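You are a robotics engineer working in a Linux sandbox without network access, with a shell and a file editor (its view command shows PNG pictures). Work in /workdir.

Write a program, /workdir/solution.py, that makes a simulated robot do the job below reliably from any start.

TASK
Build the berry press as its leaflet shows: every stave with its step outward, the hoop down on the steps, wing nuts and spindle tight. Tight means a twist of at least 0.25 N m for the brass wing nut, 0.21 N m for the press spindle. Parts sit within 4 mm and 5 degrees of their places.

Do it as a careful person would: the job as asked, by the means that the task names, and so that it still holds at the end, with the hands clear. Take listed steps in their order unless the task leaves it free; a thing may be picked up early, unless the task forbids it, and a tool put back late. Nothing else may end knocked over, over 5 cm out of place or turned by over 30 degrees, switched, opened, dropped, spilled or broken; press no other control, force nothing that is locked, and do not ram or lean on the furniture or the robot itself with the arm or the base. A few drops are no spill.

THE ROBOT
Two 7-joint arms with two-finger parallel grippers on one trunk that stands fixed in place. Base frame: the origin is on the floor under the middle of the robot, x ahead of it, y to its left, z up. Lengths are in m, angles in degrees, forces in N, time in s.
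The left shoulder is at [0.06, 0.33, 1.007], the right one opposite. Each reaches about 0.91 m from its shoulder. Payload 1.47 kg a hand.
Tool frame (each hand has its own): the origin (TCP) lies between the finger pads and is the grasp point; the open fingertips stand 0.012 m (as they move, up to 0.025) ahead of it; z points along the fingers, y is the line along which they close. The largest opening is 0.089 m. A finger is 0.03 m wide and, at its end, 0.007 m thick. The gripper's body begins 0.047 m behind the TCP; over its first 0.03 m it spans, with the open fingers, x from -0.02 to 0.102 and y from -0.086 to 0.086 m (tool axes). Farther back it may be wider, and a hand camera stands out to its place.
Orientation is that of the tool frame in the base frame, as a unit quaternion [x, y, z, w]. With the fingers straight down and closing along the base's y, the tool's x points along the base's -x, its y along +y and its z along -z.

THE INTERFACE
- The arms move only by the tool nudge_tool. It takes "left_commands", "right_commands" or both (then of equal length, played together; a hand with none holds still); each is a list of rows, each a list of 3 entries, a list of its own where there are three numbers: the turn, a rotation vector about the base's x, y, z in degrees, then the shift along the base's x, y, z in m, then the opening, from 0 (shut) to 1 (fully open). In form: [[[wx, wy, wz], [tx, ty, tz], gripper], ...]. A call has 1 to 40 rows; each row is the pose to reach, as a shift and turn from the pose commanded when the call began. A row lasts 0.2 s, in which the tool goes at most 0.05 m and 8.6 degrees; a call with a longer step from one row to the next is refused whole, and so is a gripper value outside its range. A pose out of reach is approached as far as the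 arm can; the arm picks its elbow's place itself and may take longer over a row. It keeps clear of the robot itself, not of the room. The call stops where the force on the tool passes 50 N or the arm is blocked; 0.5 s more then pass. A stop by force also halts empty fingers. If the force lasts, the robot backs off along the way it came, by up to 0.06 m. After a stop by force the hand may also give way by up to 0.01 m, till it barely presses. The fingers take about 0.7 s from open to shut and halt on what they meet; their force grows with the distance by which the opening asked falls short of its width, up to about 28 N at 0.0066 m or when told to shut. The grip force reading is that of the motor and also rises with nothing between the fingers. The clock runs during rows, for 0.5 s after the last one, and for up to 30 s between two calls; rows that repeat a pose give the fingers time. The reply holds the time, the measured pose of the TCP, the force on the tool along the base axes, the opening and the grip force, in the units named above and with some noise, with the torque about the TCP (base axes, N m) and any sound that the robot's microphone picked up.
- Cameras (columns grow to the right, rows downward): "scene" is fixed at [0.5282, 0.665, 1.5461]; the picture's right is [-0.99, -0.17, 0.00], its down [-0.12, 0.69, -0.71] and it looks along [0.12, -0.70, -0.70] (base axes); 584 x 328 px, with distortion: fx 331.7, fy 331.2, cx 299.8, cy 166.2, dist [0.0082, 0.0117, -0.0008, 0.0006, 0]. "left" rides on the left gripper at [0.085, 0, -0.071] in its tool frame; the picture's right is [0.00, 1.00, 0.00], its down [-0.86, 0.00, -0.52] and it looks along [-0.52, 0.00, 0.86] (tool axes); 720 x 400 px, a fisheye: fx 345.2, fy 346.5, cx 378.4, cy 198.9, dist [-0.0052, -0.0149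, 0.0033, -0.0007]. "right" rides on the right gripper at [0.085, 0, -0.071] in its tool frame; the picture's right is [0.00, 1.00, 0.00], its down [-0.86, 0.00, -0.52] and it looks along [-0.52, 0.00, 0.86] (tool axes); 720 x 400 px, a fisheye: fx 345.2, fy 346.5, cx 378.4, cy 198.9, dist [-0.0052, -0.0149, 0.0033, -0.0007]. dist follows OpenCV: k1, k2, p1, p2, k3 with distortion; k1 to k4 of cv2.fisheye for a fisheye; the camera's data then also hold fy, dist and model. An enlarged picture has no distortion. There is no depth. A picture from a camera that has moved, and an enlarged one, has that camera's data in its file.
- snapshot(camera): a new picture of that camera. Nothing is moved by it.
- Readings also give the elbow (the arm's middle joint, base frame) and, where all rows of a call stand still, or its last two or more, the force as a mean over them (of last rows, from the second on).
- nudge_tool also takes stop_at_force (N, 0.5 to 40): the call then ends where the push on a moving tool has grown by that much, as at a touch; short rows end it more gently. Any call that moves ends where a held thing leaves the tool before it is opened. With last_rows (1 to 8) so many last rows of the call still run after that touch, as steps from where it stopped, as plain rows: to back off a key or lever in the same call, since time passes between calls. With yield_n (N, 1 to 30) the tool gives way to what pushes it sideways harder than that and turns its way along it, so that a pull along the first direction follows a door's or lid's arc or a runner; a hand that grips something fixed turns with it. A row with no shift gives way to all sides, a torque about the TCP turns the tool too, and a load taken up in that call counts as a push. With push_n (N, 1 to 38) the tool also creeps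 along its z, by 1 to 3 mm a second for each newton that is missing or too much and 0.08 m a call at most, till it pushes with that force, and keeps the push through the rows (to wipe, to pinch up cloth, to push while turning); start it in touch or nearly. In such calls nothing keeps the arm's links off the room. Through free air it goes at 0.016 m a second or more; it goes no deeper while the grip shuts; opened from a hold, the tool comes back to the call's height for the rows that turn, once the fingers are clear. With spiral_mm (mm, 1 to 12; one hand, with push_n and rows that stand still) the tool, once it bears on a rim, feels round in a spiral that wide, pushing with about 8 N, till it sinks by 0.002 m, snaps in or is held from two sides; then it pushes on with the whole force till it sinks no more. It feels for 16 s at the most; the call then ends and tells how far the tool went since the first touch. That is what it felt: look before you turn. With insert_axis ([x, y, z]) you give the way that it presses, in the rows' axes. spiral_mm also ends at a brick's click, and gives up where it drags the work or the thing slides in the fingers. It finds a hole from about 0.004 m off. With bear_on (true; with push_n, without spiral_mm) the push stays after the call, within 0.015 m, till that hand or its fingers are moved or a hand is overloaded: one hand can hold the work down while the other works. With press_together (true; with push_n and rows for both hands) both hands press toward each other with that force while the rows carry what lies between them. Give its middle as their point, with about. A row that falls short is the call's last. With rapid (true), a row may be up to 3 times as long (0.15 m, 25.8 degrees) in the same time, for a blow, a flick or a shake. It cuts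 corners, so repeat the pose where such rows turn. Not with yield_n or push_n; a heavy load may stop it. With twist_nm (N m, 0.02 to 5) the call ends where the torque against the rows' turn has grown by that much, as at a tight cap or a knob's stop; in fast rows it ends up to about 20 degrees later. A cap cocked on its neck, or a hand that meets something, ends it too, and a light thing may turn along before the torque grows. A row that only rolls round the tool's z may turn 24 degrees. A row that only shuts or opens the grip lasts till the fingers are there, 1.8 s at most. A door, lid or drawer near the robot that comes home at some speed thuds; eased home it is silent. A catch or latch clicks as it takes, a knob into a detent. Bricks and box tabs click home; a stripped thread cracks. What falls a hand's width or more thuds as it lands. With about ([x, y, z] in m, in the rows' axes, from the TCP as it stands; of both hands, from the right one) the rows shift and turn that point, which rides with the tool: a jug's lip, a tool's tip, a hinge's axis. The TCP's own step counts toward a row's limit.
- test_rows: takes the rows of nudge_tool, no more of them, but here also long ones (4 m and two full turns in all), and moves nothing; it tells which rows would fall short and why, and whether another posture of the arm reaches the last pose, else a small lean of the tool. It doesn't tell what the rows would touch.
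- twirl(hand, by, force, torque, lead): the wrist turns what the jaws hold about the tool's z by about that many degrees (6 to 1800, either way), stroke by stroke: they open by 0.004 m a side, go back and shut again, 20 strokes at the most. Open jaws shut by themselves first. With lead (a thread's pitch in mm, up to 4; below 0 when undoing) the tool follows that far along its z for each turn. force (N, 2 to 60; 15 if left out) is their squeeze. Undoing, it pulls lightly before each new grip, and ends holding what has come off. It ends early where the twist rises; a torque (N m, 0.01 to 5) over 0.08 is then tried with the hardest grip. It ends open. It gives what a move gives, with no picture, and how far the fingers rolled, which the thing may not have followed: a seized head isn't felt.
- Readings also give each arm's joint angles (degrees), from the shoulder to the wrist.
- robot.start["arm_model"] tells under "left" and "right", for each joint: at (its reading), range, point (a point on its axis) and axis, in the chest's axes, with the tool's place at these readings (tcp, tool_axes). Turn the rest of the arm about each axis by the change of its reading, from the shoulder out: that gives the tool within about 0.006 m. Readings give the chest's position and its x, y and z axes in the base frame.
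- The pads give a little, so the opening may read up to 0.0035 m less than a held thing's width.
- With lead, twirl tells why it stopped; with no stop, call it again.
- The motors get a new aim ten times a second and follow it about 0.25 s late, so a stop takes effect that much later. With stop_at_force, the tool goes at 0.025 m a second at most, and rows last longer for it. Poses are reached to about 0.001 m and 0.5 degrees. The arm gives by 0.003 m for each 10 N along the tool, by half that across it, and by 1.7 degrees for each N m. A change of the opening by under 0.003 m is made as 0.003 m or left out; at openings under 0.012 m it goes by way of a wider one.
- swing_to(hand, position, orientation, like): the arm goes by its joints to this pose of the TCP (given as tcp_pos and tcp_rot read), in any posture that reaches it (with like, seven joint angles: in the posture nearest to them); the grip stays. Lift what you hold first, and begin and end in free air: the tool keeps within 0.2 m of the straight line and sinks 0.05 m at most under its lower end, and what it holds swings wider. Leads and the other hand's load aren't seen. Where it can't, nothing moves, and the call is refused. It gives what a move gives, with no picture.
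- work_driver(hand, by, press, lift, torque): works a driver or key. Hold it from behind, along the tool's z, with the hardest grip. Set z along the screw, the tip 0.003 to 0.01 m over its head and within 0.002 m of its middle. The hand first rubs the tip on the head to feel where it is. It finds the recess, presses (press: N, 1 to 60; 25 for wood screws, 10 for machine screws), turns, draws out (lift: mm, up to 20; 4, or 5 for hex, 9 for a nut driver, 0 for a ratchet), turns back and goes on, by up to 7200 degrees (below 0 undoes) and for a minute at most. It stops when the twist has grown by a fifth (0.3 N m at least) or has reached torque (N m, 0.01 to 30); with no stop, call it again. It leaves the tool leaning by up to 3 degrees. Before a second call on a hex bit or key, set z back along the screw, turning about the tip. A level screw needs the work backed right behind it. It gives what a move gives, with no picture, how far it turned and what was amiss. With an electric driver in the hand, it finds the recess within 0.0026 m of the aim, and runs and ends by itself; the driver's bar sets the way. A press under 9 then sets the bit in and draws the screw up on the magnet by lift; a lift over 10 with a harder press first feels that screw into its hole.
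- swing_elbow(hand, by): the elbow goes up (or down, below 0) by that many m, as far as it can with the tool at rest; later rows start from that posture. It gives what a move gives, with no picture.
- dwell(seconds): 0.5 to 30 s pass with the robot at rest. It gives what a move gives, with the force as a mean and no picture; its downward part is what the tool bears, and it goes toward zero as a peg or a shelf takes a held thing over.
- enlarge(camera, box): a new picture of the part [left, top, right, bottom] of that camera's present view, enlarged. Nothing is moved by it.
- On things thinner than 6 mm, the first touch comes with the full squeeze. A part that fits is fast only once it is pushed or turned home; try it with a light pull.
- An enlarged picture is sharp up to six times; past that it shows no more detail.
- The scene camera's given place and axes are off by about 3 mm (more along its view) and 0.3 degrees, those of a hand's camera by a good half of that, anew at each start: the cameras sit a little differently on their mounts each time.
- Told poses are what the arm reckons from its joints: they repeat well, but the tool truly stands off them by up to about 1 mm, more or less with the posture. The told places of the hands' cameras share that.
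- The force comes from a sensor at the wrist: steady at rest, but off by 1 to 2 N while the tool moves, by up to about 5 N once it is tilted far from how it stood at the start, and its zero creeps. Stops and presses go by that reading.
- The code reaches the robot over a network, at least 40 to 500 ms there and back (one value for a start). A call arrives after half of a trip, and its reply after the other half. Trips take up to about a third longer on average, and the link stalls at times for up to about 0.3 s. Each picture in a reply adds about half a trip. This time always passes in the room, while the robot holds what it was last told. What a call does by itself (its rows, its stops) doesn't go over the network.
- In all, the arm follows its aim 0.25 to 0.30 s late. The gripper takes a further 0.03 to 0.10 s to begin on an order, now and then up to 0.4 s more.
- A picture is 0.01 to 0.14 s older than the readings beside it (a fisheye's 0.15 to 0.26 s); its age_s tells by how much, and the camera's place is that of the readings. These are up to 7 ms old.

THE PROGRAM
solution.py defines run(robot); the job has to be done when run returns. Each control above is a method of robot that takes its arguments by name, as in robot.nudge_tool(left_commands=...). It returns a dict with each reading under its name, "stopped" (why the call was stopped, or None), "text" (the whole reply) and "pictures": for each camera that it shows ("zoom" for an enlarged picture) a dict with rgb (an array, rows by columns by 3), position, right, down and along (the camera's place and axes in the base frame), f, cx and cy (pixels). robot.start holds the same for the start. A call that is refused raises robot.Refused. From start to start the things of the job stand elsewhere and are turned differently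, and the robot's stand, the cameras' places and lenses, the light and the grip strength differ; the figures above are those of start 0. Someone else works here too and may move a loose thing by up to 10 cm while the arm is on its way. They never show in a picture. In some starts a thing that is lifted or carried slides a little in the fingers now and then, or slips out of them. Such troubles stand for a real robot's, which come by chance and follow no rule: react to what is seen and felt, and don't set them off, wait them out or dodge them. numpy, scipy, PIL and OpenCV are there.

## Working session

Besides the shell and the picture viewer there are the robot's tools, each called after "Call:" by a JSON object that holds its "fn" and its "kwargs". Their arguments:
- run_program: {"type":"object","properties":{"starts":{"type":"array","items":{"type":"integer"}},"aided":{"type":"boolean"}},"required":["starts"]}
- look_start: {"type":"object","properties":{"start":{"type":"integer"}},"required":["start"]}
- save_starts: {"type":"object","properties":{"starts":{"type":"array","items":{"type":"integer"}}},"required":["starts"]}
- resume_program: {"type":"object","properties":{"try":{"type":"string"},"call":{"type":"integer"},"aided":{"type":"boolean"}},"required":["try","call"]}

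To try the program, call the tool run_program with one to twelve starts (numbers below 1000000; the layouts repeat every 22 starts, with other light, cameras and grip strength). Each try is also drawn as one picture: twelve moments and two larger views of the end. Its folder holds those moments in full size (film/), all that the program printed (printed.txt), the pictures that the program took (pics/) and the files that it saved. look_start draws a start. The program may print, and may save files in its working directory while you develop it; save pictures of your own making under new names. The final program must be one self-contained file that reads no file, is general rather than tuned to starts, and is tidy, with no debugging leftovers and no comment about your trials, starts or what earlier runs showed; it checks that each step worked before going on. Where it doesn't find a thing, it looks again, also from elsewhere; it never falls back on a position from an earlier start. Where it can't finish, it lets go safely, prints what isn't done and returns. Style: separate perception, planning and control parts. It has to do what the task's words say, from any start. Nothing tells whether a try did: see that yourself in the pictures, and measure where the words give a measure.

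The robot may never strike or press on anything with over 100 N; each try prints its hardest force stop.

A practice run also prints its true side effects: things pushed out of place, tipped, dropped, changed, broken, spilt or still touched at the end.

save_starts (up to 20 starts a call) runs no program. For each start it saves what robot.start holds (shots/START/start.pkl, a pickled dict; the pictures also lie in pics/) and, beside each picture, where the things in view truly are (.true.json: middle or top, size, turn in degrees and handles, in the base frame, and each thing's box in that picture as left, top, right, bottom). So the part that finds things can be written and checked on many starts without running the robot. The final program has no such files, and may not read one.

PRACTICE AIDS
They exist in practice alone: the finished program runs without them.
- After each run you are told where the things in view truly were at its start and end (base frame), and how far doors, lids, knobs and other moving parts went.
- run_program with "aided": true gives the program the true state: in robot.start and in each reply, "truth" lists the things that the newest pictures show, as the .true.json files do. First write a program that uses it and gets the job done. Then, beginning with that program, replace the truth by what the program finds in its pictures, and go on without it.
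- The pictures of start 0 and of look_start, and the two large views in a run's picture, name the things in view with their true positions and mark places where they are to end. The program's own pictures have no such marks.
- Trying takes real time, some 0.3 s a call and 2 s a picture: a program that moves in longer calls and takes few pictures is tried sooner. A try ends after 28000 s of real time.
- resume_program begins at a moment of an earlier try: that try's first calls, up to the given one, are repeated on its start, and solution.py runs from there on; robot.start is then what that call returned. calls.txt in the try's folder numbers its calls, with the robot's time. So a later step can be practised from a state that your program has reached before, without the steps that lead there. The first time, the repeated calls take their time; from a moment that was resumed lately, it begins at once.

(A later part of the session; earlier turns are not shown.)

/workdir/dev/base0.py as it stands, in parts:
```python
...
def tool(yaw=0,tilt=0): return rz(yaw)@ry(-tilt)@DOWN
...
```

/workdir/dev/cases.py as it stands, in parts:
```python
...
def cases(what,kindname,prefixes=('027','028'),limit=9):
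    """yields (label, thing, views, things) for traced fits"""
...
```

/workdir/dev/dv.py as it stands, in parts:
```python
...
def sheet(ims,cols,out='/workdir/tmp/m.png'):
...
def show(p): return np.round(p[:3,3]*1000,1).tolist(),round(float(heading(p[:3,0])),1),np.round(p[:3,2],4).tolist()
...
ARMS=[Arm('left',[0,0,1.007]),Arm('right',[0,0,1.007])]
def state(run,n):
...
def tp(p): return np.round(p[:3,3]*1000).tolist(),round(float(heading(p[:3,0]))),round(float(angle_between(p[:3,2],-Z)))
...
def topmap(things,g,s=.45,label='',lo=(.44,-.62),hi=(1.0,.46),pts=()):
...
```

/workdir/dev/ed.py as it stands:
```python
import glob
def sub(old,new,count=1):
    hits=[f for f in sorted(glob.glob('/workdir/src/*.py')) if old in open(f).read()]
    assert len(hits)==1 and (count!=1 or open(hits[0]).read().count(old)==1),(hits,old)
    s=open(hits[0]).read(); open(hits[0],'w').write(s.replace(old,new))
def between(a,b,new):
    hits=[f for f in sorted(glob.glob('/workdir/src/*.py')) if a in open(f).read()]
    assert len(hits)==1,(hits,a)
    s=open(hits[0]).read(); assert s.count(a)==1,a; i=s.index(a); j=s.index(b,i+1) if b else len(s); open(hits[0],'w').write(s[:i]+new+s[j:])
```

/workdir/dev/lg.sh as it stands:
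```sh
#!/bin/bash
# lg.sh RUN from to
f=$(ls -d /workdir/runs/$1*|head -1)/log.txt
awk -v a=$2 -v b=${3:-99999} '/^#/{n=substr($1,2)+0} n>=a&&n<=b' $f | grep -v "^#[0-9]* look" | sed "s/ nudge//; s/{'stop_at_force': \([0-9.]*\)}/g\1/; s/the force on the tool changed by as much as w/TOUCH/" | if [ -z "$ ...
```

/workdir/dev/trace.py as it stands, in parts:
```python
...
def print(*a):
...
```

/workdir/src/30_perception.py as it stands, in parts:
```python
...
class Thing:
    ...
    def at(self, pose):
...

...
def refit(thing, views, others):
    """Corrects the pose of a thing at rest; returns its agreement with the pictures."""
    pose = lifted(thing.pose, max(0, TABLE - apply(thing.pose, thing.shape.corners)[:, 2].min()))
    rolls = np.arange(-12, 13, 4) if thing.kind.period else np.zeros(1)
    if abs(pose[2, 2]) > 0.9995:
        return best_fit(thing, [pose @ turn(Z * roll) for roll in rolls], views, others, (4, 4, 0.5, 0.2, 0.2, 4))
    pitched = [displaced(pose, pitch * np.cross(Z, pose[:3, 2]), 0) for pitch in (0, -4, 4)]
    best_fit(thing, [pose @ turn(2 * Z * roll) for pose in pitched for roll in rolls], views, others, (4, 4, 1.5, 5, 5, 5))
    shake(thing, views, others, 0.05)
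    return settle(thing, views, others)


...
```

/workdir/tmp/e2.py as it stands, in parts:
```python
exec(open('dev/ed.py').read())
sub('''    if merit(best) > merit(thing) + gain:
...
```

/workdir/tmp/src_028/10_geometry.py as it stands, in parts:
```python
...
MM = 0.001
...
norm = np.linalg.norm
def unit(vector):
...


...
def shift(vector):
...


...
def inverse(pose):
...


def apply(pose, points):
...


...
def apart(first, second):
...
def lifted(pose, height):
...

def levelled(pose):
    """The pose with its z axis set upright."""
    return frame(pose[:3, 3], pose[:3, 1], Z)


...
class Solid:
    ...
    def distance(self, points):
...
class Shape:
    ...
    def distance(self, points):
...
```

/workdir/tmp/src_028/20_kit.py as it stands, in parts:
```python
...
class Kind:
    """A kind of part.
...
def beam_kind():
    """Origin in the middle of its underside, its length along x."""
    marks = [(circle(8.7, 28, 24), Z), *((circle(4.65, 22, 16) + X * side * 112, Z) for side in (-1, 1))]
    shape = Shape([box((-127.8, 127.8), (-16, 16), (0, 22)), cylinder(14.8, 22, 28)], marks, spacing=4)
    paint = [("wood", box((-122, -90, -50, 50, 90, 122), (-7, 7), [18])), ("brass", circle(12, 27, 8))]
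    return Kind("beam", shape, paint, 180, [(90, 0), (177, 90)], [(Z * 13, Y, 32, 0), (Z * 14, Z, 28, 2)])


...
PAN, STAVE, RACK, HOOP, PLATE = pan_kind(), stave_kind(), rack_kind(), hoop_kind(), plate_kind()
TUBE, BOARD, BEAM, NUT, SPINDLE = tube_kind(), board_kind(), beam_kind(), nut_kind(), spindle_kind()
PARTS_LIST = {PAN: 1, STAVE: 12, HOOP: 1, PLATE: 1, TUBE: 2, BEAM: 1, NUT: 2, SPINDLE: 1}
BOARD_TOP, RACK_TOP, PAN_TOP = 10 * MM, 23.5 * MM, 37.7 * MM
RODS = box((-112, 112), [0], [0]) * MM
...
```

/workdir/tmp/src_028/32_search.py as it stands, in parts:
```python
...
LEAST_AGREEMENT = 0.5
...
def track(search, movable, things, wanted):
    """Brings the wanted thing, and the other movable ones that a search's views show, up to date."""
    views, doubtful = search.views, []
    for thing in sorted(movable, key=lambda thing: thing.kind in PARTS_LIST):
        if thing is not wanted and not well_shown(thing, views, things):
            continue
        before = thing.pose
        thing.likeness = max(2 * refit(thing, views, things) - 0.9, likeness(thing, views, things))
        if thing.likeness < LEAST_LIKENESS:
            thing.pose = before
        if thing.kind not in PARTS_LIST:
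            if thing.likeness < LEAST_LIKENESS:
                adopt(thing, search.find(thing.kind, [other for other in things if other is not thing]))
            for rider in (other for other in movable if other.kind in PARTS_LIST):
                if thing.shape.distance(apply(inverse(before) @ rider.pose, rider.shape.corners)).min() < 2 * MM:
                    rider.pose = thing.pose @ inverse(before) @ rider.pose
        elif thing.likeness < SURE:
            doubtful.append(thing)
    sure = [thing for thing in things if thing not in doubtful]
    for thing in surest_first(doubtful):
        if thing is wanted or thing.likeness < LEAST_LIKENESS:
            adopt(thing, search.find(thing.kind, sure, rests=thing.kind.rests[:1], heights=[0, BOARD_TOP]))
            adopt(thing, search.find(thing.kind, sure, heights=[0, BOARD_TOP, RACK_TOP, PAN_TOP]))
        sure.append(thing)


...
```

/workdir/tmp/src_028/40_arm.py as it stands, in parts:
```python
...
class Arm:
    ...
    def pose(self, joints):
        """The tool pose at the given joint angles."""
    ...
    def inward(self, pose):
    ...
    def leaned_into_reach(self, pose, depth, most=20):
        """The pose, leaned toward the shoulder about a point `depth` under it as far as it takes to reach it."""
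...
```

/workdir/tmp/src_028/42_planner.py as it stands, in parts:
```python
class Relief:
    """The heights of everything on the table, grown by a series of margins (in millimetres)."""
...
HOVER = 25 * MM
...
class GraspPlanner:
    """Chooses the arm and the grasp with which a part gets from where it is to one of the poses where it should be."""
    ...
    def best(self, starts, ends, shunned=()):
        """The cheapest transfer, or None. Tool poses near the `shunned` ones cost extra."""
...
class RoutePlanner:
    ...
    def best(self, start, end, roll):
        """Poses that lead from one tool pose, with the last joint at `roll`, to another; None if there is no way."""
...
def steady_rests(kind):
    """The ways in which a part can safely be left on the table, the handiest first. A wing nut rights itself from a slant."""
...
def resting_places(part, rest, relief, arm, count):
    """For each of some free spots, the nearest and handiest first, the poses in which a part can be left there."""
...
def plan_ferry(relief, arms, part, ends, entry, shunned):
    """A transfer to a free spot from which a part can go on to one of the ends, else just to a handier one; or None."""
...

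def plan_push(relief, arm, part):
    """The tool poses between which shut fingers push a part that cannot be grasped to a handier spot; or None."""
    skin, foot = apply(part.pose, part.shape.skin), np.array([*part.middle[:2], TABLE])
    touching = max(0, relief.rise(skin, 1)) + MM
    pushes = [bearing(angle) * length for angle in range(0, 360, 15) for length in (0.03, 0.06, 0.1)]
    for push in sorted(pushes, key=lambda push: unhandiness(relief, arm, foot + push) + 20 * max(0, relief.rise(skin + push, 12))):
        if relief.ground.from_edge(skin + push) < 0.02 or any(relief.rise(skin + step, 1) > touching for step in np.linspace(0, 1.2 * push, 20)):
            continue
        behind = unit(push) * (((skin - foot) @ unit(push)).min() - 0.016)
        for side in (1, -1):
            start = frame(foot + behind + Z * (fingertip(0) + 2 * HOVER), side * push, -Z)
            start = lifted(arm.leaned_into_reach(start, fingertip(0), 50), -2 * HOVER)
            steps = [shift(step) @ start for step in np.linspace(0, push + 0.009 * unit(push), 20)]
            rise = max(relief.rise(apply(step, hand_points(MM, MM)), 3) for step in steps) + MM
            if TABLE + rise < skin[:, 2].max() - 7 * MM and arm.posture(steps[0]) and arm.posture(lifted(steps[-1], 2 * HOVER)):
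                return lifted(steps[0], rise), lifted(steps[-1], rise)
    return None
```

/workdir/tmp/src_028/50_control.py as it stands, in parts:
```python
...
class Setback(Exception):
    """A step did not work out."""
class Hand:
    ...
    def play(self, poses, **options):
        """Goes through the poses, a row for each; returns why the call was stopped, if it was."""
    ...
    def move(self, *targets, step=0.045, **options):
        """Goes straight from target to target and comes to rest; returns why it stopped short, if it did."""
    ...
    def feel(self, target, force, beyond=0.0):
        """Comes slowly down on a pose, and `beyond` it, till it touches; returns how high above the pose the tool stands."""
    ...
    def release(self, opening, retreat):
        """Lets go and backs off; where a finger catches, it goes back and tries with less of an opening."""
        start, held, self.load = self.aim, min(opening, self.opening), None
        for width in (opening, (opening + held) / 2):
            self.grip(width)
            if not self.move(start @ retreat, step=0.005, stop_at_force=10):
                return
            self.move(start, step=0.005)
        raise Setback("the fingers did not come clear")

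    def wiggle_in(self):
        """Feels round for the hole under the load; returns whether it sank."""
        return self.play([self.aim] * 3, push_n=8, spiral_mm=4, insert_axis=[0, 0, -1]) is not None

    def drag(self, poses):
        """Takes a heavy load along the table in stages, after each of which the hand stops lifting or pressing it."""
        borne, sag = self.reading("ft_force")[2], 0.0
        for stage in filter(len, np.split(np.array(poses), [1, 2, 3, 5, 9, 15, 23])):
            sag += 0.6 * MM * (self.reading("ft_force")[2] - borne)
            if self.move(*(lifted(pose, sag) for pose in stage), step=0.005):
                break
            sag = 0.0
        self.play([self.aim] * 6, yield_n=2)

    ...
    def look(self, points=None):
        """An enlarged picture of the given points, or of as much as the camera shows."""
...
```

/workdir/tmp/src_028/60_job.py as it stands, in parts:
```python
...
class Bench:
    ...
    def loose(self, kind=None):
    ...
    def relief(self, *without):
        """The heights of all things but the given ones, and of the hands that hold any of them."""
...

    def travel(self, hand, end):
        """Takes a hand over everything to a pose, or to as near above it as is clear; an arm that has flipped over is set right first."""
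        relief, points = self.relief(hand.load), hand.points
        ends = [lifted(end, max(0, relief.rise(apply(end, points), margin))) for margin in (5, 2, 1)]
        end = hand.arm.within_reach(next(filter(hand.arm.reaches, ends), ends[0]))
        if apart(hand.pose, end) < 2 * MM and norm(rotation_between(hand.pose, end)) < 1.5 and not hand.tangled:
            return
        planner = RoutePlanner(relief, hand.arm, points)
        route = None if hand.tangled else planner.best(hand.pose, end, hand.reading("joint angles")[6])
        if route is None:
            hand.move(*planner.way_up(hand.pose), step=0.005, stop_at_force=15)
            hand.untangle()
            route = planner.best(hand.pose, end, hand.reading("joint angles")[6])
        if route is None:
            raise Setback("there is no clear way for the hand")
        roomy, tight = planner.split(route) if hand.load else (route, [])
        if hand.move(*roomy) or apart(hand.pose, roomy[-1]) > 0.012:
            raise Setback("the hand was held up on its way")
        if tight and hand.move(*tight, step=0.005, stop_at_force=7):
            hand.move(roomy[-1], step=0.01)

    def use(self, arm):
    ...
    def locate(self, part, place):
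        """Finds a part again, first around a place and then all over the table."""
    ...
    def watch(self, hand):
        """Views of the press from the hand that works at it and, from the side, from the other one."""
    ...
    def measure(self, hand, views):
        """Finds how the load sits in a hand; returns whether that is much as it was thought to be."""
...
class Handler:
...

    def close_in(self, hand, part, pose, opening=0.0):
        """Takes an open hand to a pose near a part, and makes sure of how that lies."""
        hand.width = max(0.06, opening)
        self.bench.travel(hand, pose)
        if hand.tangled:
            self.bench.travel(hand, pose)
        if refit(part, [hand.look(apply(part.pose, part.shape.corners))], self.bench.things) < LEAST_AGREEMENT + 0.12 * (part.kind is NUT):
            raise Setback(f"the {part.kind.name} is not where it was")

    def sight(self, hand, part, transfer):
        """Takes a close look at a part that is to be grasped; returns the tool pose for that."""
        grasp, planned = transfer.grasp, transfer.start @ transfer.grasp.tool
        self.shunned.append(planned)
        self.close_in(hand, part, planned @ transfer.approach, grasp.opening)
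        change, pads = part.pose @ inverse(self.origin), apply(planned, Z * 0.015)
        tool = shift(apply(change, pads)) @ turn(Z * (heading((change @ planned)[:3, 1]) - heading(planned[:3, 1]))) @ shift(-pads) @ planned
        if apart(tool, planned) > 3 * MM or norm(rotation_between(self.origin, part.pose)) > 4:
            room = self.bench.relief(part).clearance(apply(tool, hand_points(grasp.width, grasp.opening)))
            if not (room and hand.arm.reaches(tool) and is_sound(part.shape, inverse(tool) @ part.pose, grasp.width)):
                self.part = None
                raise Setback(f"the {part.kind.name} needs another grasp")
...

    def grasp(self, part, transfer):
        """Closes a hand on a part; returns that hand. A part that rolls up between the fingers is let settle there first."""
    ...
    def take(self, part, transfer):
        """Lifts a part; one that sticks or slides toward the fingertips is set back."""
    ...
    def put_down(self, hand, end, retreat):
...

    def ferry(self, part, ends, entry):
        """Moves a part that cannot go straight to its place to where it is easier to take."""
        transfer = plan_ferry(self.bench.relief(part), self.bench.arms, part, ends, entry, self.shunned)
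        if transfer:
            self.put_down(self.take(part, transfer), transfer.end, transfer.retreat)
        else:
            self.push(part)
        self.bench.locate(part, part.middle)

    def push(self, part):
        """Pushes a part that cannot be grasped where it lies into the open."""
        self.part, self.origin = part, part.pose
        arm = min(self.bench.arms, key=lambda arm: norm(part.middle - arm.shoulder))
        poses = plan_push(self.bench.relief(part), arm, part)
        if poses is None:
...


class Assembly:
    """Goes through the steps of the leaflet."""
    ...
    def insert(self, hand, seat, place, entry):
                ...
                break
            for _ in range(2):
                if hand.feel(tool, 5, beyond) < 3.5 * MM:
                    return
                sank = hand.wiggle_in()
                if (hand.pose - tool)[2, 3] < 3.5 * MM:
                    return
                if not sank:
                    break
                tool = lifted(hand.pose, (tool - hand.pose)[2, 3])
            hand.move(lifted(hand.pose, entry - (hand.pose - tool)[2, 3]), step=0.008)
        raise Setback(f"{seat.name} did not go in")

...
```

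```bash
cd /workdir && grep -c "spiral_mm" runs/02[78]*/log.txt | tr '\n' ' '; grep -h "TANGLED" runs/02[378]*/log.txt runs/025*/log.txt | cut -c1-200; n=$(grep "TANGLED" runs/028_start115/log.txt | head -1 | sed 's/#\([0-9]*\).*/\1/'); dev/lg.sh 028_start115 $((n-8)) $((n+22)) | cut -c1-190
```

```text
runs/027_start104/log.txt:0 runs/027_start108/log.txt:0 runs/027_start125/log.txt:1 runs/027_start132/log.txt:1 runs/027_start154/log.txt:0 runs/027_start89/log.txt:2 runs/027_start90/log.txt:0 runs/027_start91/log.txt:2 runs/027_start99/log.txt:0 runs/028_start111/log.txt:1 runs/028_start112/log.txt:0 runs/028_start114/log.txt:0 runs/028_start115/log.txt:1 runs/028_start116/log.txt:2 runs/028_start117/log.txt:0 runs/028_start118/log.txt:2 runs/028_start119/log.txt:1 runs/028_start120/log.txt:2 #190 t416 nudge l 20  (670.9 66.4 976.9 y-76.6 t0.3) F 0.7 0.2 0.2 M -0.03 0.09 0.01 w13.9 j7 -32  TANGLED 176 -66 -94 48 -70 103 -32 
#191 t421 nudge l 19 {'stop_at_force': 7} (670.5 66.4 891.2 y-76.6 t0.3) F 0.9 0.3 0.5 M -0.05 0.11 0.01 w13.9 j7 -27  TANGLED 168 -72 -96 62 -72 94 -27 
#194 t426 nudge l 2  (670.4 68.0 891.0 y-76.4 t1.9) F 0.2 -0.1 0.4 M 0.02 -0.01 0.02 w13.9 j7 -26  TANGLED 166 -72 -94 65 -72 92 -26 
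#195 t429 nudge l 15 {'stop_at_force': 5} (669.8 67.4 864.1 y-76.5 t1.8) F 0.5 -0.8 1.1 M 0.10 0.09 0.00 w13.9 j7 -25  TANGLED 165 -74 -96 67 -73 89 -25 the force on the tool changed by as much as w
#196 t438 nudge l 3 {'push_n': 8, 'spiral_mm': 4} (667.6 70.0 842.8 y-76.3 t2.6) F 0.8 -0.4 1.3 M 0.05 0.04 0.00 w13.9 j7 -23  TANGLED 163 -75 -98 72 -75 86 -23 it sank and bears again, or is held fro
#197 t439 nudge l 2  (667.6 70.0 842.7 y-76.3 t2.6) F 0.5 -0.3 0.5 M 0.03 0.06 0.00 w28.1 j7 -23  TANGLED 163 -75 -98 72 -75 86 -23 
#198 t441 nudge l 5  (665.1 70.1 902.5 y-76.3 t2.6) F 0.4 -0.1 0.2 M 0.01 0.05 0.00 w28.1 j7 -24  TANGLED 164 -70 -95 69 -71 91 -24 
#201 t445 nudge l 10 {'stop_at_force': 15} (664.9 70.4 932.4 y-76.3 t2.7) F 0.6 0.0 0.4 M -0.01 0.08 0.01 w28.1 j7 -25  TANGLED 165 -68 -94 66 -70 93 -25 
#202 t447 swing l 0  (696.9 218.5 1196.8 y-59.9 t35.5) F -0.6 -0.4 0.7 M 0.09 -0.05 0.07 w28.1 j7 -21  TANGLED 131 -53 -77 73 -54 75 -21 
#313 t732 nudge l 17  (660.4 229.6 829.0 y0.0 t0.4) F -0.1 -0.6 -0.2 M 0.07 -0.02 0.03 w60.0 j7 32  TANGLED 152 -47 -129 90 -40 62 32 
#314 t735 nudge l 10 {'stop_at_force': 15} (660.4 229.5 859.1 y0.0 t0.4) F 0.1 -0.6 -0.2 M 0.07 0.00 0.02 w60.0 j7 32  TANGLED 151 -45 -127 88 -38 65 32 
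#188 t422 nudge l 20  (667.2 71.9 975.3 y-78.9 t0.3) F 0.9 -0.3 -0.1 M 0.04 0.14 0.00 w13.9 j7 -33  TANGLED 173 -67 -92 52 -70 103 -33 
#189 t426 nudge l 19 {'stop_at_force': 7} (667.8 72.7 889.6 y-78.9 t0.3) F 0.9 0.0 0.0 M 0.01 0.15 0.00 w13.9 j7 -29  TANGLED 166 -72 -94 64 -72 94 -29 
#192 t428 nudge l 2  (668.4 75.2 889.9 y-78.9 t0.2) F 0.8 0.1 -0.4 M -0.01 0.14 0.00 w13.9 j7 -29  TANGLED 166 -73 -94 64 -72 94 -29 
#193 t432 nudge l 15 {'stop_at_force': 5} (668.4 75.4 842.7 y-78.9 t0.1) F 0.8 0.5 0.5 M 0.00 0.07 0.01 w13.9 j7 -28  TANGLED 164 -76 -97 68 -74 89 -28 the force on the tool changed by as much as w
#194 t433 nudge l 2  (668.4 75.4 842.6 y-78.9 t0.3) F 0.3 0.2 0.2 M -0.04 0.06 0.00 w28.1 j7 -28  TANGLED 164 -76 -97 68 -74 89 -28 
#195 t435 nudge l 5  (668.8 75.6 902.2 y-78.9 t0.3) F 0.7 0.4 0.0 M -0.06 0.13 0.00 w28.1 j7 -30  TANGLED 166 -71 -94 63 -71 95 -30 
#198 t439 nudge l 10 {'stop_at_force': 15} (668.8 75.4 932.3 y-78.9 t0.3) F 0.4 0.0 0.0 M 0.00 0.08 -0.01 w28.1 j7 -31  TANGLED 168 -69 -94 59 -70 97 -31 
#199 t441 swing l 0  (703.0 227.9 1203.5 y-61.8 t34.8) F 0.9 0.2 0.1 M -0.02 0.13 -0.07 w28.1 j7 -25  TANGLED 134 -54 -76 67 -54 79 -25 
#159 t350 nudge l 14  (660.9 249.7 887.8 y20.6 t0.2) F 0.0 -0.1 -0.3 M 0.03 0.00 0.01 w59.6 j7 50  TANGLED 148 -44 -124 87 -38 70 50 
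#160 t353 nudge l 10 {'stop_at_force': 15} (660.7 249.3 917.5 y20.6 t0.3) F 0.0 -0.1 -0.3 M 0.02 0.00 0.01 w59.6 j7 49  TANGLED 148 -42 -123 84 -36 73 49 
#594 t1510 nudge r 17  (654.3 -37.7 960.9 y11.4 t7.3) F -0.2 -0.2 -0.4 M 0.01 -0.03 0.03 w19.3 j7 35  TANGLED 174 -45 -125 71 -40 75 35 
#597 t1518 nudge r 10 {'stop_at_force': 15} (654.2 -37.6 990.3 y11.4 t7.3) F -0.4 -0.1 -0.6 M 0.00 -0.06 0.02 w19.3 j7 33  TANGLED 175 -45 -125 67 -40 79 33 
#598 t1519 swing r 0  (693.1 -149.7 1184.1 y0.3 t32.9) F -0.4 -0.1 -0.5 M 0.00 -0.05 0.01 w19.3 j7 27  TANGLED 140 -36 -100 73 -32 66 27 
#399 t906 nudge r 25  (734.3 -424.7 828.3 y-85.1 t0.3) F -0.2 0.7 1.1 M -0.12 -0.04 0.01 w59.2 j7 92  TANGLED 150 -58 -140 62 -35 70 92 
#400 t908 nudge r 10 {'stop_at_force': 15} (734.1 -424.5 857.8 y-84.6 t0.4) F -0.3 0.5 0.9 M -0.09 -0.06 0.01 w59.2 j7 92  TANGLED 150 -56 -139 61 -35 74 92 
#249 t558 nudge r 16  (500.6 -420.3 1059.6 y-13.2 t38.3) F 0.5 0.8 0.1 M -0.09 0.11 -0.02 w27.9 j7 -44  TANGLED 118 18 -151 125 50 71 -44 
#266 t599 nudge r 10 {'stop_at_force': 15} (500.4 -420.5 1090.1 y-13.2 t38.3) F 0.3 0.7 0.0 M -0.08 0.09 -0.04 w60.0 j7 -41  TANGLED 116 19 -151 121 49 76 -41 
#407 t994 nudge r 18  (754.7 -356.9 827.6 y-22.1 t7.4) F 0.7 0.1 0.1 M 0.00 0.09 -0.01 w59.9 j7 42  TANGLED 151 -59 -132 68 -48 65 42 
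#408 t997 nudge r 10 {'stop_at_force': 15} (754.5 -356.4 857.8 y-22.1 t7.4) F 0.7 0.3 0.0 M -0.04 0.09 -0.02 w59.9 j7 42  TANGLED 150 -57 -130 67 -47 68 42 
#395 t938 nudge r 16  (685.1 -421.4 827.5 y-8.7 t0.2) F -0.2 0.5 0.7 M -0.06 -0.02 0.02 w59.5 j7 23  TANGLED 137 -52 -130 82 -42 66 23 
#396 t941 nudge r 10 {'stop_at_force': 15} (685.0 -421.2 857.3 y-8.7 t0.1) F -0.2 0.3 0.6 M -0.04 -0.04 0.01 w59.5 j7 22  TANGLED 137 -50 -128 80 -40 69 22 
#534 t1346 nudge l 18  (487.3 19.2 944.8 y-54.5 t10.0) F -0.6 0.3 -0.2 M -0.06 -0.09 -0.01 w60.0 j7 8  TANGLED 142 -30 -96 115 -38 57 8 
#535 t1349 nudge l 10 {'stop_at_force': 15} (487.3 18.6 975.0 y-54.5 t10.1) F -0.6 0.3 -0.3 M -0.05 -0.08 -0.02 w60.0 j7 7  TANGLED 140 -28 -93 112 -36 61 7 
#336 t811 nudge l 20  (720.4 190.8 828.2 y0.0 t0.4) F 0.5 -0.3 -0.4 M 0.05 0.09 0.02 w60.1 j7 31  TANGLED 165 -60 -130 65 -44 72 31 
#337 t814 nudge l 10 {'stop_at_force': 15} (720.6 191.0 858.1 y0.0 t0.5) F 0.3 -0.3 -0.3 M 0.05 0.07 0.02 w60.1 j7 30  TANGLED 165 -59 -129 63 -43 76 30 
#338 t815 swing l 0  (756.0 309.0 1110.7 y12.9 t33.6) F 1.5 -1.2 0.1 M 0.18 0.21 0.02 w60.1 j7 24  TANGLED 132 -47 -103 70 -34 62 24 
#360 t869 nudge r 17  (625.5 -336.6 835.0 y22.7 t0.2) F 0.3 -0.7 0.1 M 0.10 0.03 -0.02 w60.5 j7 1  TANGLED 134 -41 -126 102 -39 59 1 
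#361 t872 nudge r 10 {'stop_at_force': 15} (625.3 -335.8 865.2 y22.7 t0.2) F 0.4 -0.7 -0.2 M 0.10 0.04 -0.02 w60.5 j7 0  TANGLED 133 -38 -123 100 -37 62 0 
#400 t913 nudge r 16  (684.8 -425.7 825.4 y-8.9 t0.3) F 0.9 -0.7 1.6 M 0.12 0.14 -0.01 w59.5 j7 23  TANGLED 137 -53 -129 81 -43 66 23 
#401 t915 nudge r 10 {'stop_at_force': 15} (685.2 -425.8 855.5 y-8.9 t0.2) F 0.8 -1.0 1.6 M 0.16 0.12 -0.02 w59.5 j7 22  TANGLED 136 -51 -127 80 -41 70 22 
#190 t440 nudge l 19  (673.4 82.2 995.2 y-72.0 t0.2) F 0.0 -0.2 0.1 M 0.04 -0.01 0.01 w14.0 j7 -30 e -3.4 13.2 19.9 SHORT J 175 -63 -98 46 -66 103 -30 TANGLED 175 -63 -98 46 -66 103 -30 
#191 t442 nudge l 11 {'stop_at_force': 15} (672.5 83.3 1003.8 y-71.9 t0.2) F 0.2 -0.4 0.0 M 0.05 0.04 0.01 w14.0 j7 -30 e 0.2 0.6 -21.4 SHORT J 176 -64 -93 44 -69 106 -30 TANGLED 176 -64 -93 44 -69 10
#192 t444 swing l 0  (696.5 232.5 1252.6 y-57.7 t35.5) F 0.1 -0.5 -0.3 M 0.05 0.01 0.03 w14.0 j7 -24  TANGLED 140 -50 -76 56 -54 86 -24 
#404 t849 nudge r 16  (702.3 -328.4 827.8 y-4.7 t7.8) F -0.5 -0.2 -0.7 M 0.02 -0.09 -0.01 w60.0 j7 32  TANGLED 141 -52 -126 88 -50 57 32 
#405 t852 nudge r 10 {'stop_at_force': 15} (702.4 -328.0 857.6 y-5.2 t8.3) F -0.1 0.2 -0.2 M -0.03 -0.03 -0.01 w60.0 j7 32  TANGLED 140 -49 -125 88 -47 59 32 
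#498 t1153 nudge l 17  (521.5 -27.4 1051.0 y0.5 t39.9) F 0.7 0.0 -1.6 M -0.03 -0.06 0.01 w88.9 j7 71  TANGLED -103 -2 148 114 -41 42 71 
#500 t1156 nudge l 10 {'stop_at_force': 15} (521.7 -27.0 1080.9 y0.5 t39.9) F 0.8 0.1 -2.1 M -0.04 -0.09 -0.01 w88.9 j7 68  TANGLED -102 -0 147 110 -39 46 68 
#501 t1157 swing l 0  (575.5 10.7 1111.3 y0.2 t40.8) F 1.0 0.0 -1.7 M -0.05 -0.06 0.00 w88.9 j7 54  TANGLED -104 -0 141 108 -31 39 54 
#502 t1160 swing l 0  (628.2 65.1 1151.1 y1.1 t45.5) F 0.9 -0.2 -1.9 M -0.05 -0.10 0.01 w88.9 j7 41  TANGLED -107 -0 134 106 -24 32 41 
#535 t1277 nudge l 23  (641.3 26.9 979.3 y-100.4 t1.0) F 0.9 -0.4 -0.4 M 0.03 0.14 0.00 w60.1 j7 -84  TANGLED -134 -47 142 54 27 88 -84 
#536 t1280 nudge l 9 {'stop_at_force': 15} (641.7 27.1 1009.2 y-100.4 t1.0) F 0.9 0.0 -0.6 M -0.01 0.14 -0.01 w60.1 j7 -83  TANGLED -136 -48 142 46 28 94 -83 
#486 t1024 nudge r 16  (610.9 -442.5 829.4 y-32.8 t11.1) F 0.6 -0.1 -0.8 M 0.02 0.08 -0.01 w59.8 j7 -6  TANGLED -132 -45 115 111 46 47 -6 
#313 t712 nudge l 17  (680.8 209.6 828.5 y-0.6 t0.2) F -0.2 -0.4 0.1 M 0.05 -0.04 0.01 w60.4 j7 32  TANGLED 158 -51 -131 81 -40 66 32 
#314 t715 nudge l 10 {'stop_at_force': 15} (681.2 210.0 858.6 y-0.6 t0.2) F 0.0 -0.2 -0.1 M 0.03 0.00 -0.01 w60.4 j7 31  TANGLED 157 -49 -130 80 -39 69 31 
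#335 t746 nudge r 22  (729.0 -168.6 827.9 y27.2 t0.2) F -0.2 0.1 -0.1 M -0.04 -0.05 -0.01 w60.4 j7 6  TANGLED 168 -66 -124 57 -51 78 6 
#336 t750 nudge r 19 {'stop_at_force': 15} (729.1 -168.4 907.2 y27.2 t0.2) F -0.2 0.1 -0.7 M -0.04 -0.06 -0.01 w60.4 j7 3  TANGLED 171 -63 -121 48 -50 88 3 
#337 t752 swing r 0  (757.1 -308.4 1160.1 y10.6 t34.6) F -1.5 0.2 0.0 M -0.08 -0.21 -0.09 w60.4 j7 2  TANGLED 137 -50 -97 59 -40 72 2 
#44 t128 nudge r 23  (482.4 2.6 1050.5 y0.2 t42.7) F 0.5 0.6 -0.4 M -0.06 0.01 -0.06 w88.8 j7 81  TANGLED -94 10 143 124 -54 46 81 
#46 t131 nudge r 10 {'stop_at_force': 15} (482.4 2.6 1080.4 y0.2 t42.7) F 0.6 0.4 -0.3 M -0.05 0.04 -0.04 w88.8 j7 77  TANGLED -96 11 146 121 -52 49 77 
#277 t615 nudge r 22  (844.7 -228.0 867.7 y5.0 t22.5) F 0.4 0.7 -0.7 M -0.08 0.01 -0.06 w59.9 j7 19  TANGLED 170 -66 -138 49 -46 55 19 
#278 t618 nudge r 10 {'stop_at_force': 15} (845.2 -227.9 898.1 y5.0 t22.5) F 0.1 0.6 -0.6 M -0.09 -0.02 -0.04 w59.9 j7 18  TANGLED 171 -65 -137 46 -46 58 18 
#279 t620 swing r 0  (834.5 -403.5 1165.3 y-20.9 t49.5) F -0.2 1.3 -1.1 M -0.10 -0.13 -0.15 w59.9 j7 14  TANGLED 136 -52 -108 56 -37 50 14 
#215 t594 nudge l 21  (660.4 291.7 892.4 y81.2 t0.3) F 0.3 0.2 0.0 M -0.03 0.06 0.00 w60.1 j7 104  TANGLED 146 -39 -130 89 -32 67 104 
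#216 t596 nudge l 10 {'stop_at_force': 15} (660.8 291.7 921.8 y81.2 t0.2) F 0.1 -0.1 -0.1 M 0.00 0.03 0.01 w60.1 j7 102  TANGLED 147 -37 -130 86 -30 70 102 
#305 t925 nudge l 13  (661.7 249.8 886.9 y0.2 t0.5) F 0.0 -0.1 -0.1 M 0.01 0.02 0.00 w59.7 j7 29  TANGLED 149 -44 -126 86 -37 70 29 
#306 t928 nudge l 10 {'stop_at_force': 15} (661.1 249.8 917.3 y0.2 t0.4) F 0.1 -0.1 -0.1 M 0.02 0.05 0.02 w59.7 j7 28  TANGLED 148 -42 -124 84 -36 73 28 
#389 t1212 nudge l 21  (538.6 230.6 1051.7 y0.3 t38.9) F 1.5 0.8 1.1 M -0.12 0.27 -0.04 w88.5 j7 -13  TANGLED 139 34 -129 139 37 29 -13 
#391 t1216 nudge l 10 {'stop_at_force': 15} (538.8 230.0 1082.0 y0.3 t38.9) F 1.2 1.1 0.7 M -0.14 0.21 -0.06 w88.5 j7 -12  TANGLED 140 36 -132 135 35 34 -12 
#44 t118 nudge r 24  (485.5 1.5 1050.8 y0.1 t42.3) F 1.9 -1.9 -0.1 M 0.19 0.21 0.20 w88.8 j7 80  TANGLED -93 9 142 123 -54 46 80 
#46 t121 nudge r 10 {'stop_at_force': 15} (485.7 1.4 1080.4 y0.1 t42.3) F 1.9 -1.6 -0.3 M 0.16 0.20 0.17 w88.8 j7 76  TANGLED -95 10 145 120 -51 50 76 
    align pan moved 1.1 0.5 -0.6 rot 0.02 0.02 0.07 score 0.86
    seated stave (659.2 1.6 756.1 y-135.3 t0.1) moved -0.0 0.2 -0.0 rot 0.1 0.5 -0.2 score 0.86 0.91 0.81 TRUTH d -0.7 -0.5 -0.4 dyaw -0.3 tilt 0
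== SAVE 182 install stave 10 real 605 cpu 54
#183 t424 r 23  (499.6 -419.6 1060.1 y-13.3 t38.4) F -1.7 -0.4 0.1 w28.0 j7 -11  
#184 t428 l 14  (595.7 421.3 894.5 y8.7 t0.2) F 0.1 -0.4 0.3 w59.8 j7 24  
    refit stave (595.6 421.5 748.0 y8.5 t0.1) moved 0.1 0.4 0.0 rot 0.0 0.0 -0.3 score 0.95  TRUTH d 0.7 -0.5 0.5 dyaw -0.5 tilt 0
#186 t429 l 2  (595.7 420.9 894.8 y8.7 t0.2) F 0.2 -0.3 0.2 w28.0 j7 24  
#187 t433 l 14 g7 (595.2 421.3 834.9 y8.3 t0.1) F 0.0 -0.2 0.3 w28.0 j7 27  
#188 t434 l 2  (595.2 421.3 835.0 y8.3 t0.1) F 0.0 -0.1 0.5 w14.0 j7 27  
#189 t436 l 6  (595.6 421.3 874.9 y8.3 t0.1) F 0.2 -0.1 -0.2 w14.0 j7 25  
#190 t440 l 19  (673.4 82.2 995.2 y-72.0 t0.2) F 0.0 -0.2 0.1 w14.0 j7 -30 e -3.4 13.2 19.9 SHORT J 175 -63 -98 46 -66 103 -30 TANGLED 175 -63 -98 46 -66 103 -30 
   TEXT left hand out of reach, approached as far as the arm can: row 16 (row 16: joint 1 at its end (1 is at the shoulder); short by 0.014 m and 3.0 degrees)
!! PRINT 190 Setback: the hand was held up on its way.
#191 t442 l 11 g15 (672.5 83.3 1003.8 y-71.9 t0.2) F 0.2 -0.4 0.0 w14.0 j7 -30 e 0.2 0.6 -21.4 SHORT J 176 -64 -93 44 -69 106 -30 TANGLED 176 -64 -93 44 -69 106 -30 
   TEXT left hand out of reach, approached as far as the arm can: row 4 (row 4: joint 1 at its end (1 is at the shoulder); short by 0.003 m and 0.0 degrees)
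#192 t444 swing l 0  (696.5 232.5 1252.6 y-57.7 t35.5) F 0.1 -0.5 -0.3 w14.0 j7 -24  TANGLED 140 -50 -76 56 -54 86 -24 
#193 t446 swing l 0  (598.4 299.6 1464.5 y-60.9 t61.6) F -0.1 -0.2 -0.4 w14.0 j7 -18  
#194 t447 swing l 0  (538.6 243.4 1536.5 y-71.7 t73.9) F 0.1 -0.3 -0.5 w14.0 j7 -13  
#195 t450 swing l 0  (611.0 210.1 1464.5 y-58.1 t74.5) F 0.0 -0.2 -0.6 w14.0 j7 -6  
#196 t452 swing l 0  (721.2 329.1 1304.5 y-0.1 t70.2) F 0.1 0.0 -0.6 w14.0 j7 1  
#197 t455 swing l 0  (618.1 330.3 1152.4 y-0.1 t14.9) F 0.1 -0.3 -0.1 w14.0 j7 -1  
#198 t459 l 14  (599.4 269.7 852.3 y0.1 t0.2) F -0.2 -0.5 0.0 w14.0 j7 5  
    held stave (599.8 269.5 765.9 y0.1 t0.3) moved -0.0 0.2 0.6 rot -0.0 0.0 0.0 score 0.88  TRUTH d 0.9 -0.3 0.4 dyaw 0.1 tilt 0
#200 t460 l 2  (599.1 269.8 852.5 y0.1 t0.1) F 0.0 -0.4 -0.1 w14.0 j7 5  
#201 t463 l 11 g4 (599.6 269.6 827.2 y0.1 t0.1) F -0.2 -0.1 0.8 w14.0 j7 5  TOUCH
#202 t464 l 2  (599.6 269.6 827.2 y0.1 t0.2) F 0.1 -0.2 0.5 w28.0 j7 5  
#203 t468 l 14 g10 (599.3 269.4 886.8 y0.1 t0.1) F 0.0 -0.4 0.3 w28.0 j7 5  
#204 t472 l 15  (484.8 209.7 1049.9 y0.1 t42.5) F 0.0 0.0 0.0 w88.9 j7 32  
#206 t475 l 10  (591.3 339.6 1052.9 y-0.3 t35.4) F -0.1 -0.3 0.0 w88.9 j7 2  
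    TRACK stave * (600.6 269.8 740.6 y0.0 t0.1) moved 0.6 0.2 -0.2 like 0.91 TRUTH d 0.7 -0.1 0.1 dyaw 0.0 tilt 0
#208 t483 l 28  (600.1 275.0 1052.8 y-166.5 t2.5) F -0.2 -0.3 0.4 w59.5 j7 -163  
#209 t485 l 8  (600.4 270.1 887.5 y180.0 t0.4) F 0.2 -0.2 0.5 w59.5 j7 -176  
    refit stave (599.6 269.1 740.6 y0.2 t0.1) moved -1.0 -0.7 0.0 rot -0.0 -0.0 0.1 score 0.92  TRUTH d -0.4 -0.8 0.1 dyaw 0.2 tilt 0
#211 t486 l 2  (599.6 268.8 887.6 y180.0 t0.3) F -0.2 -0.2 0.6 w27.6 j7 -176  
#212 t490 l 14 g7 (599.8 269.0 827.2 y180.0 t0.3) F 0.0 -0.2 0.5 w27.6 j7 -176  
```

```bash
cd /workdir && cat > tmp/e3.py <<'EOF'
exec(open('dev/ed.py').read())
sub('''def plan_push(relief, arm, part):''','''def gap_between(first, second):
    return first.shape.distance(apply(inverse(first.pose) @ second.pose, second.shape.skin[::10])).min()


def plan_removal(relief, arms, part, neighbour):
    """A transfer that takes a part well away from its neighbour; or None."""
    arm = min(arms, key=lambda arm: norm(part.middle - arm.shoulder))
    poses = sum(resting_places(part, steady_rests(part.kind)[0], relief, arm, 14), [])
    return GraspPlanner(relief, arms, part.kind, HOVER).best([part.pose], [pose for pose in poses if gap_between(part.at(pose), neighbour) > 0.045])


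def plan_push(relief, arm, part):''')
sub('for length in (0.03, 0.06, 0.1)]','for length in (0.03, 0.06, 0.1, 0.15)]')
between('''    def ferry(self, part, ends, entry):''','''    def push(self''','''    def ferry(self, part, ends, entry):
        """Moves a part that cannot go straight to its place to where it is easier to take, or else one that crowds it."""
        bench, moved = self.bench, part
        transfer = plan_ferry(bench.relief(part), bench.arms, part, ends, entry, self.shunned)
        for other in bench.loose():
            if not transfer and other is not part and other.kind in PARTS_LIST.keys() - {PAN} and gap_between(other, part) < 0.025:
                moved, transfer = other, plan_removal(bench.relief(other), bench.arms, other, part)
        if transfer:
            self.put_down(self.take(moved, transfer), transfer.end, transfer.retreat)
        else:
            self.push(part)
        bench.locate(self.part, self.part.middle)

''')
sub('''        if hand.move(*roomy) or apart(hand.pose, roomy[-1]) > 0.012:
            raise Setback("the hand was held up on its way")
        if tight and''','''        if hand.move(*roomy) or apart(hand.pose, roomy[-1]) > 0.012:
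            if again or not hand.tangled:
                raise Setback("the hand was held up on its way")
            self.travel(hand, end, True)
        elif tight and''')
sub('def travel(self, hand, end):','def travel(self, hand, end, again=False):')
between('''    def close_in(self''','''    def sight(self''','''    def close_in(self, hand, part, pose, opening=0.0):
        """Takes an open hand to a pose near a part, and makes sure of how that lies: from two sides unless it is upright."""
        hand.width, views = max(0.06, opening), []
        sideways = unit(pose[:3, 1] * [1, 1, 0])
        aside = shift(sideways * np.copysign(0.07, sideways @ hand.arm.inward(pose)) + Z * 0.03) @ pose
        for stop in [pose] if is_upright(part.pose) else [aside, pose]:
            self.bench.travel(hand, stop)
            if hand.tangled:
                self.bench.travel(hand, stop)
            views.append(hand.look(apply(part.pose, part.shape.corners)))
        if refit(part, views, self.bench.things) < LEAST_AGREEMENT + 0.12 * (part.kind is NUT):
            raise Setback(f"the {part.kind.name} is not where it was")

''')
sub('if abs(pose[2, 2]) > 0.9995:','if is_upright(pose):')
sub('''def levelled(pose):''','''def is_upright(pose):
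    return abs(pose[2, 2]) > 0.9995


def levelled(pose):''')
between('''            for _ in range(2):
                if hand.feel(tool, 5, beyond) < 3.5 * MM:''','''            hand.move(lifted(hand.pose, entry''','''            if hand.feel(tool, 5, beyond) < 3.5 * MM:
                return
            if hand.work_in(tool[2, 3], beyond):
                bench.measure(hand, bench.watch(hand))
                if abs(hand.load.pose[2, 2]) > 0.97:
                    return
''')
between('''    def wiggle_in(self):''','''    def drag(self''','''    def work_in(self, height, beyond):
        """Feels round for the hole under the load and follows it down; returns whether the tool got down to a height."""
        for _ in range(2):
            sank = self.play([self.aim] * 3, push_n=8, spiral_mm=4, insert_axis=[0, 0, -1])
            above = self.pose[2, 3] - height
            if above < 3.5 * MM or sank and self.feel(lifted(self.pose, -above), 5, beyond) < 3.5 * MM:
                return True
            if not sank:
                break
        return False

''')
sub('''            if not self.move(start @ retreat, step''','''            if not self.move(self.arm.leaned_into_reach(start @ retreat, 0.06), step''')
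sub('heights=[0, BOARD_TOP, RACK_TOP, PAN_TOP]))','heights=[0, BOARD_TOP, RACK_TOP, PAN_TOP, BASKET_TOP, BEAM_TOP]))')
sub('''BOARD_TOP, RACK_TOP, PAN_TOP = 10 * MM, 23.5 * MM, 37.7 * MM''','''BOARD_TOP, RACK_TOP, PAN_TOP, BASKET_TOP, BEAM_TOP = np.array([10, 23.5, 37.7, 121.5, 151]) * MM''')
EOF
python tmp/e3.py
cat > tmp/t8.py <<'EOF'
exec(open('dev/cases.py').read())
for n in (270,425):
    th,g,hs=state('028_start115',n)
    st=[t for t in th if t.kind is STAVE and abs(t.pose[2,2])<.9][0]
    for o in th:
        if o is not st and o.kind in PARTS_LIST.keys()-{PAN} and gap_between(o,st)<.025:
            T=time.time(); tr=plan_removal(Relief(g,[t for t in th if t is not o]),ARMS,o,st); print(n,o.kind.name,gap_between(o,st),show(o.pose),tr and (tr.cost,show(tr.end)),time.time()-T)
EOF
OMP_NUM_THREADS=1 python tmp/t8.py; grep -B12 -A3 "does not reach" runs/028_start112/log.txt | cut -c1-170
```

```text
270 beam 0.007759343995815168 ([661.1, 230.8, 740.0], -179.8, [-0.0007, -0.0008, 1.0]) None 1.076028823852539
425 beam 0.01050900307046359 ([661.0, 230.7, 739.8], -179.8, [-0.0016, -0.0042, 1.0]) None 0.7575688362121582
#408 t903 nudge r 14 {'stop_at_force': 7} (576.7 -400.3 768.5 y7.2 t0.4) F 0.4 0.3 1.0 M -0.04 0.06 0.00 w34.3 j7 -42  
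#409 t904 nudge r 2  (576.7 -400.3 768.4 y7.2 t0.4) F 0.5 0.4 1.1 M -0.06 0.07 0.00 w20.1 j7 -42  
#410 t906 nudge r 6  (577.1 -400.7 808.9 y7.2 t0.4) F 0.4 0.3 0.5 M -0.05 0.07 -0.02 w20.1 j7 -39  
#411 t911 nudge r 17  (667.4 -54.0 962.8 y20.3 t0.2) F 0.6 0.4 0.0 M -0.07 0.11 -0.01 w20.1 j7 -8  
#412 look r [178, 0, 578, 400]
    register pan (610.1 40.9 739.0 y-59.5 t0.0) moved -0.7 -1.8 -0.7 rot 0.0 0.0 0.2 score 0.90  TRUTH d -1.1 -1.0 -0.5 dyaw 0.5 tilt 0
#413 look l [398, 0, 652, 254]
    align pan moved 0.8 0.8 -0.7 rot 0.03 0.13 -0.14 score 0.83
    held wing nut (666.6 -54.5 933.9 y20.2 t2.2) moved -1.3 -0.6 -0.4 rot 1.0 -2.0 -0.0 score 0.84 0.94 0.59 
#414 t913 nudge r 2  (669.0 -54.6 963.5 y20.3 t2.4) F 0.4 0.4 0.5 M -0.07 0.07 0.00 w20.1 j7 -7  
#415 t916 nudge r 12 {'stop_at_force': 5} (669.0 -54.7 927.4 y20.4 t2.2) F 0.5 0.1 1.0 M -0.06 0.09 0.00 w20.1 j7 -9  the force on the tool changed by as much as w
#416 t918 nudge r 2  (669.0 -54.7 927.5 y20.4 t2.2) F 0.6 0.5 0.9 M -0.08 0.10 0.00 w34.0 j7 -9  
!! PRINT 416 Setback: the arm does not reach that far.
#417 t921 nudge r 16  (544.8 4.4 1051.3 y0.0 t38.3) F 0.3 0.4 0.9 M -0.03 0.13 -0.04 w88.4 j7 36  
#418 look r [178, 0, 578, 400]
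#419 t924 nudge r 10  (650.6 -125.8 1055.8 y0.1 t30.9) F 0.5 0.1 1.0 M -0.01 0.16 -0.02 w88.4 j7 13  
```

```bash
cd /workdir && cat > tmp/t8.py <<'EOF'
exec(open('dev/cases.py').read())
ims=[]
for n in (270,425):
    th,g,hs=state('028_start115',n)
    st=[t for t in th if t.kind is STAVE and abs(t.pose[2,2])<.9][0]
    o=[t for t in th if t.kind is BEAM][0]; R=Relief(g,[t for t in th if t is not o])
    pl=resting_places(o,BEAM.rests[0],R,ARMS[0],14); print([len(p) for p in pl],sum(gap_between(o.at(p),st)>.045 for p in sum(pl,[])))
    ims.append(topmap(th,g,.6,str(n)))
sheet(ims,2)
EOF
OMP_NUM_THREADS=1 python tmp/t8.py
```

```text
[2, 4, 4, 2, 2, 2, 2, 6, 2, 8, 6, 8, 10, 10] 30
[2, 2, 2, 2, 2, 2, 2, 4, 2, 8, 4, 12, 8, 10] 24
```

View /workdir/tmp/m.png

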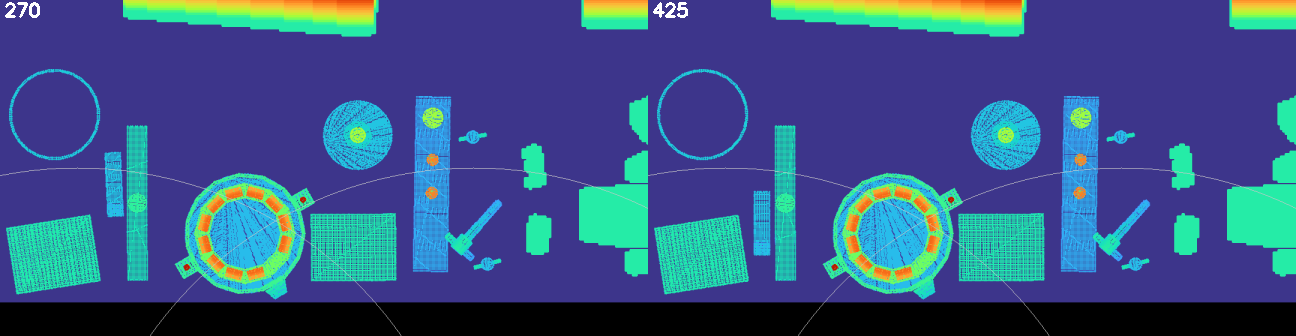

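```bash
cd /workdir && cat > tmp/e4.py <<'EOF'
exec(open('dev/ed.py').read())
sub('''    return Kind("beam", shape, paint, 180, [(90, 0), (177, 90)], [(Z * 13, Y, 32, 0), (Z * 14, Z, 28, 2)])''',
'''    grips = [(Z * 13, Y, 32, 0), (Z * 14, Z, 28, 2), ([40, 0, 13], Y, 32, 8), (Z * 18.5, Y, 32, 8)]
    return Kind("beam", shape, paint, 180, [(90, 0), (177, 90)], grips)''')
EOF
python tmp/e4.py
cat > tmp/t8.py <<'EOF'
exec(open('dev/cases.py').read())
for n in (270,425):
    th,g,hs=state('028_start115',n)
    st=[t for t in th if t.kind is STAVE and abs(t.pose[2,2])<.9][0]
    for o in th:
        if o is not st and o.kind in PARTS_LIST.keys()-{PAN} and gap_between(o,st)<.025:
            T=time.time(); tr=plan_removal(Relief(g,[t for t in th if t is not o]),ARMS,o,st); print(n,o.kind.name,gap_between(o,st),show(o.pose),tr and (tr.cost,tr.grasp.tool[:3,3],show(tr.end)),time.time()-T)
    p=plan_push(Relief(g,[t for t in th if t is not st]),ARMS[0],st); print(p and (tp(p[0]),tp(p[1])))
EOF
OMP_NUM_THREADS=1 python tmp/t8.py; cat dev/state.py; cat build.sh; grep -n "SAVE\|!!" runs/028_start115/log.txt | sed -n 13,22p
```

```text
270 beam 0.007759343995815168 ([661.1, 230.8, 740.0], -179.8, [-0.0007, -0.0008, 1.0]) (np.float64(10.135392392148649), array([0.045     , 0.        , 0.02855025]), ([740.0, 190.0, 740.0], 180.0, [0.0, 0.0, 1.0])) 1.97438383102417
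(([761.0, 269.0, 766.0], -90, 0), ([652.0, 269.0, 766.0], -90, 0))
425 beam 0.01050900307046359 ([661.0, 230.7, 739.8], -179.8, [-0.0016, -0.0042, 1.0]) (np.float64(10.386416524804472), array([0.04698694, 0.        , 0.02776459]), ([820.0, 230.0, 740.0], -160.0, [0.0, 0.0, 1.0])) 1.3974263668060303
(([696.0, 270.0, 766.0], -90, 0), ([657.0, 270.0, 766.0], -90, 0))
import sys,base64,zlib,glob
f=glob.glob('/workdir/runs/%s*/**/s%03d.pkl'%(sys.argv[1],int(sys.argv[2])),recursive=True)[0]
open('/workdir/tmp/state.py','w').write('STATE=(%r,%d)\n'%(base64.b85encode(zlib.compress(open(f,'rb').read())),int(sys.argv[2])))
#!/bin/bash
# usage: build.sh [extra files appended]
cd /workdir; cat src/[1-9]*.py "$@" > solution.py; python -c "import ast;ast.parse(open('/workdir/solution.py').read())"; wc -l solution.py
266:!! PRINT 190 Setback: the hand was held up on its way.
296:!! PRINT 215 Setback: the stave slipped out of the fingers.
328:== SAVE 237 install stave 12 real 753 cpu 63
353:== SAVE 254 install stave 9 real 791 cpu 64
377:== SAVE 270 install stave 8 real 826 cpu 66
561:!! PRINT 425 Stopped, because a step did not come off. Not done: stave 7, hoop, plate, tube 1, tube 2, beam, wing nut 1, wing nut 2, spindle.
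```

```bash
cd /workdir && cat >> dev/trace.py <<'EOF'
def _todo(names):
    i0=Assembly.__init__
    def i1(self,robot):
        i0(self,robot); self.seats[:]=[s for n in names for s in self.seats if s.name==n]
    Assembly.__init__=i1; Assembly.nearness=lambda s,x:0
EOF
python dev/state.py 028_start115 270; echo '_todo("stave 7, hoop, plate, tube 1, tube 2, beam, wing nut 1, wing nut 2, spindle".split(", "))' > tmp/todo.py; ./build.sh tmp/state.py dev/trace.py tmp/todo.py; sed -n 268,272p runs/028_start115/calls.txt | cut -c1-150
```

```text
2354 solution.py
268 632.2 s nudge_tool
269 632.4 s enlarge
270 632.7 s enlarge
271 651.6 s nudge_tool
272 658.6 s nudge_tool
```

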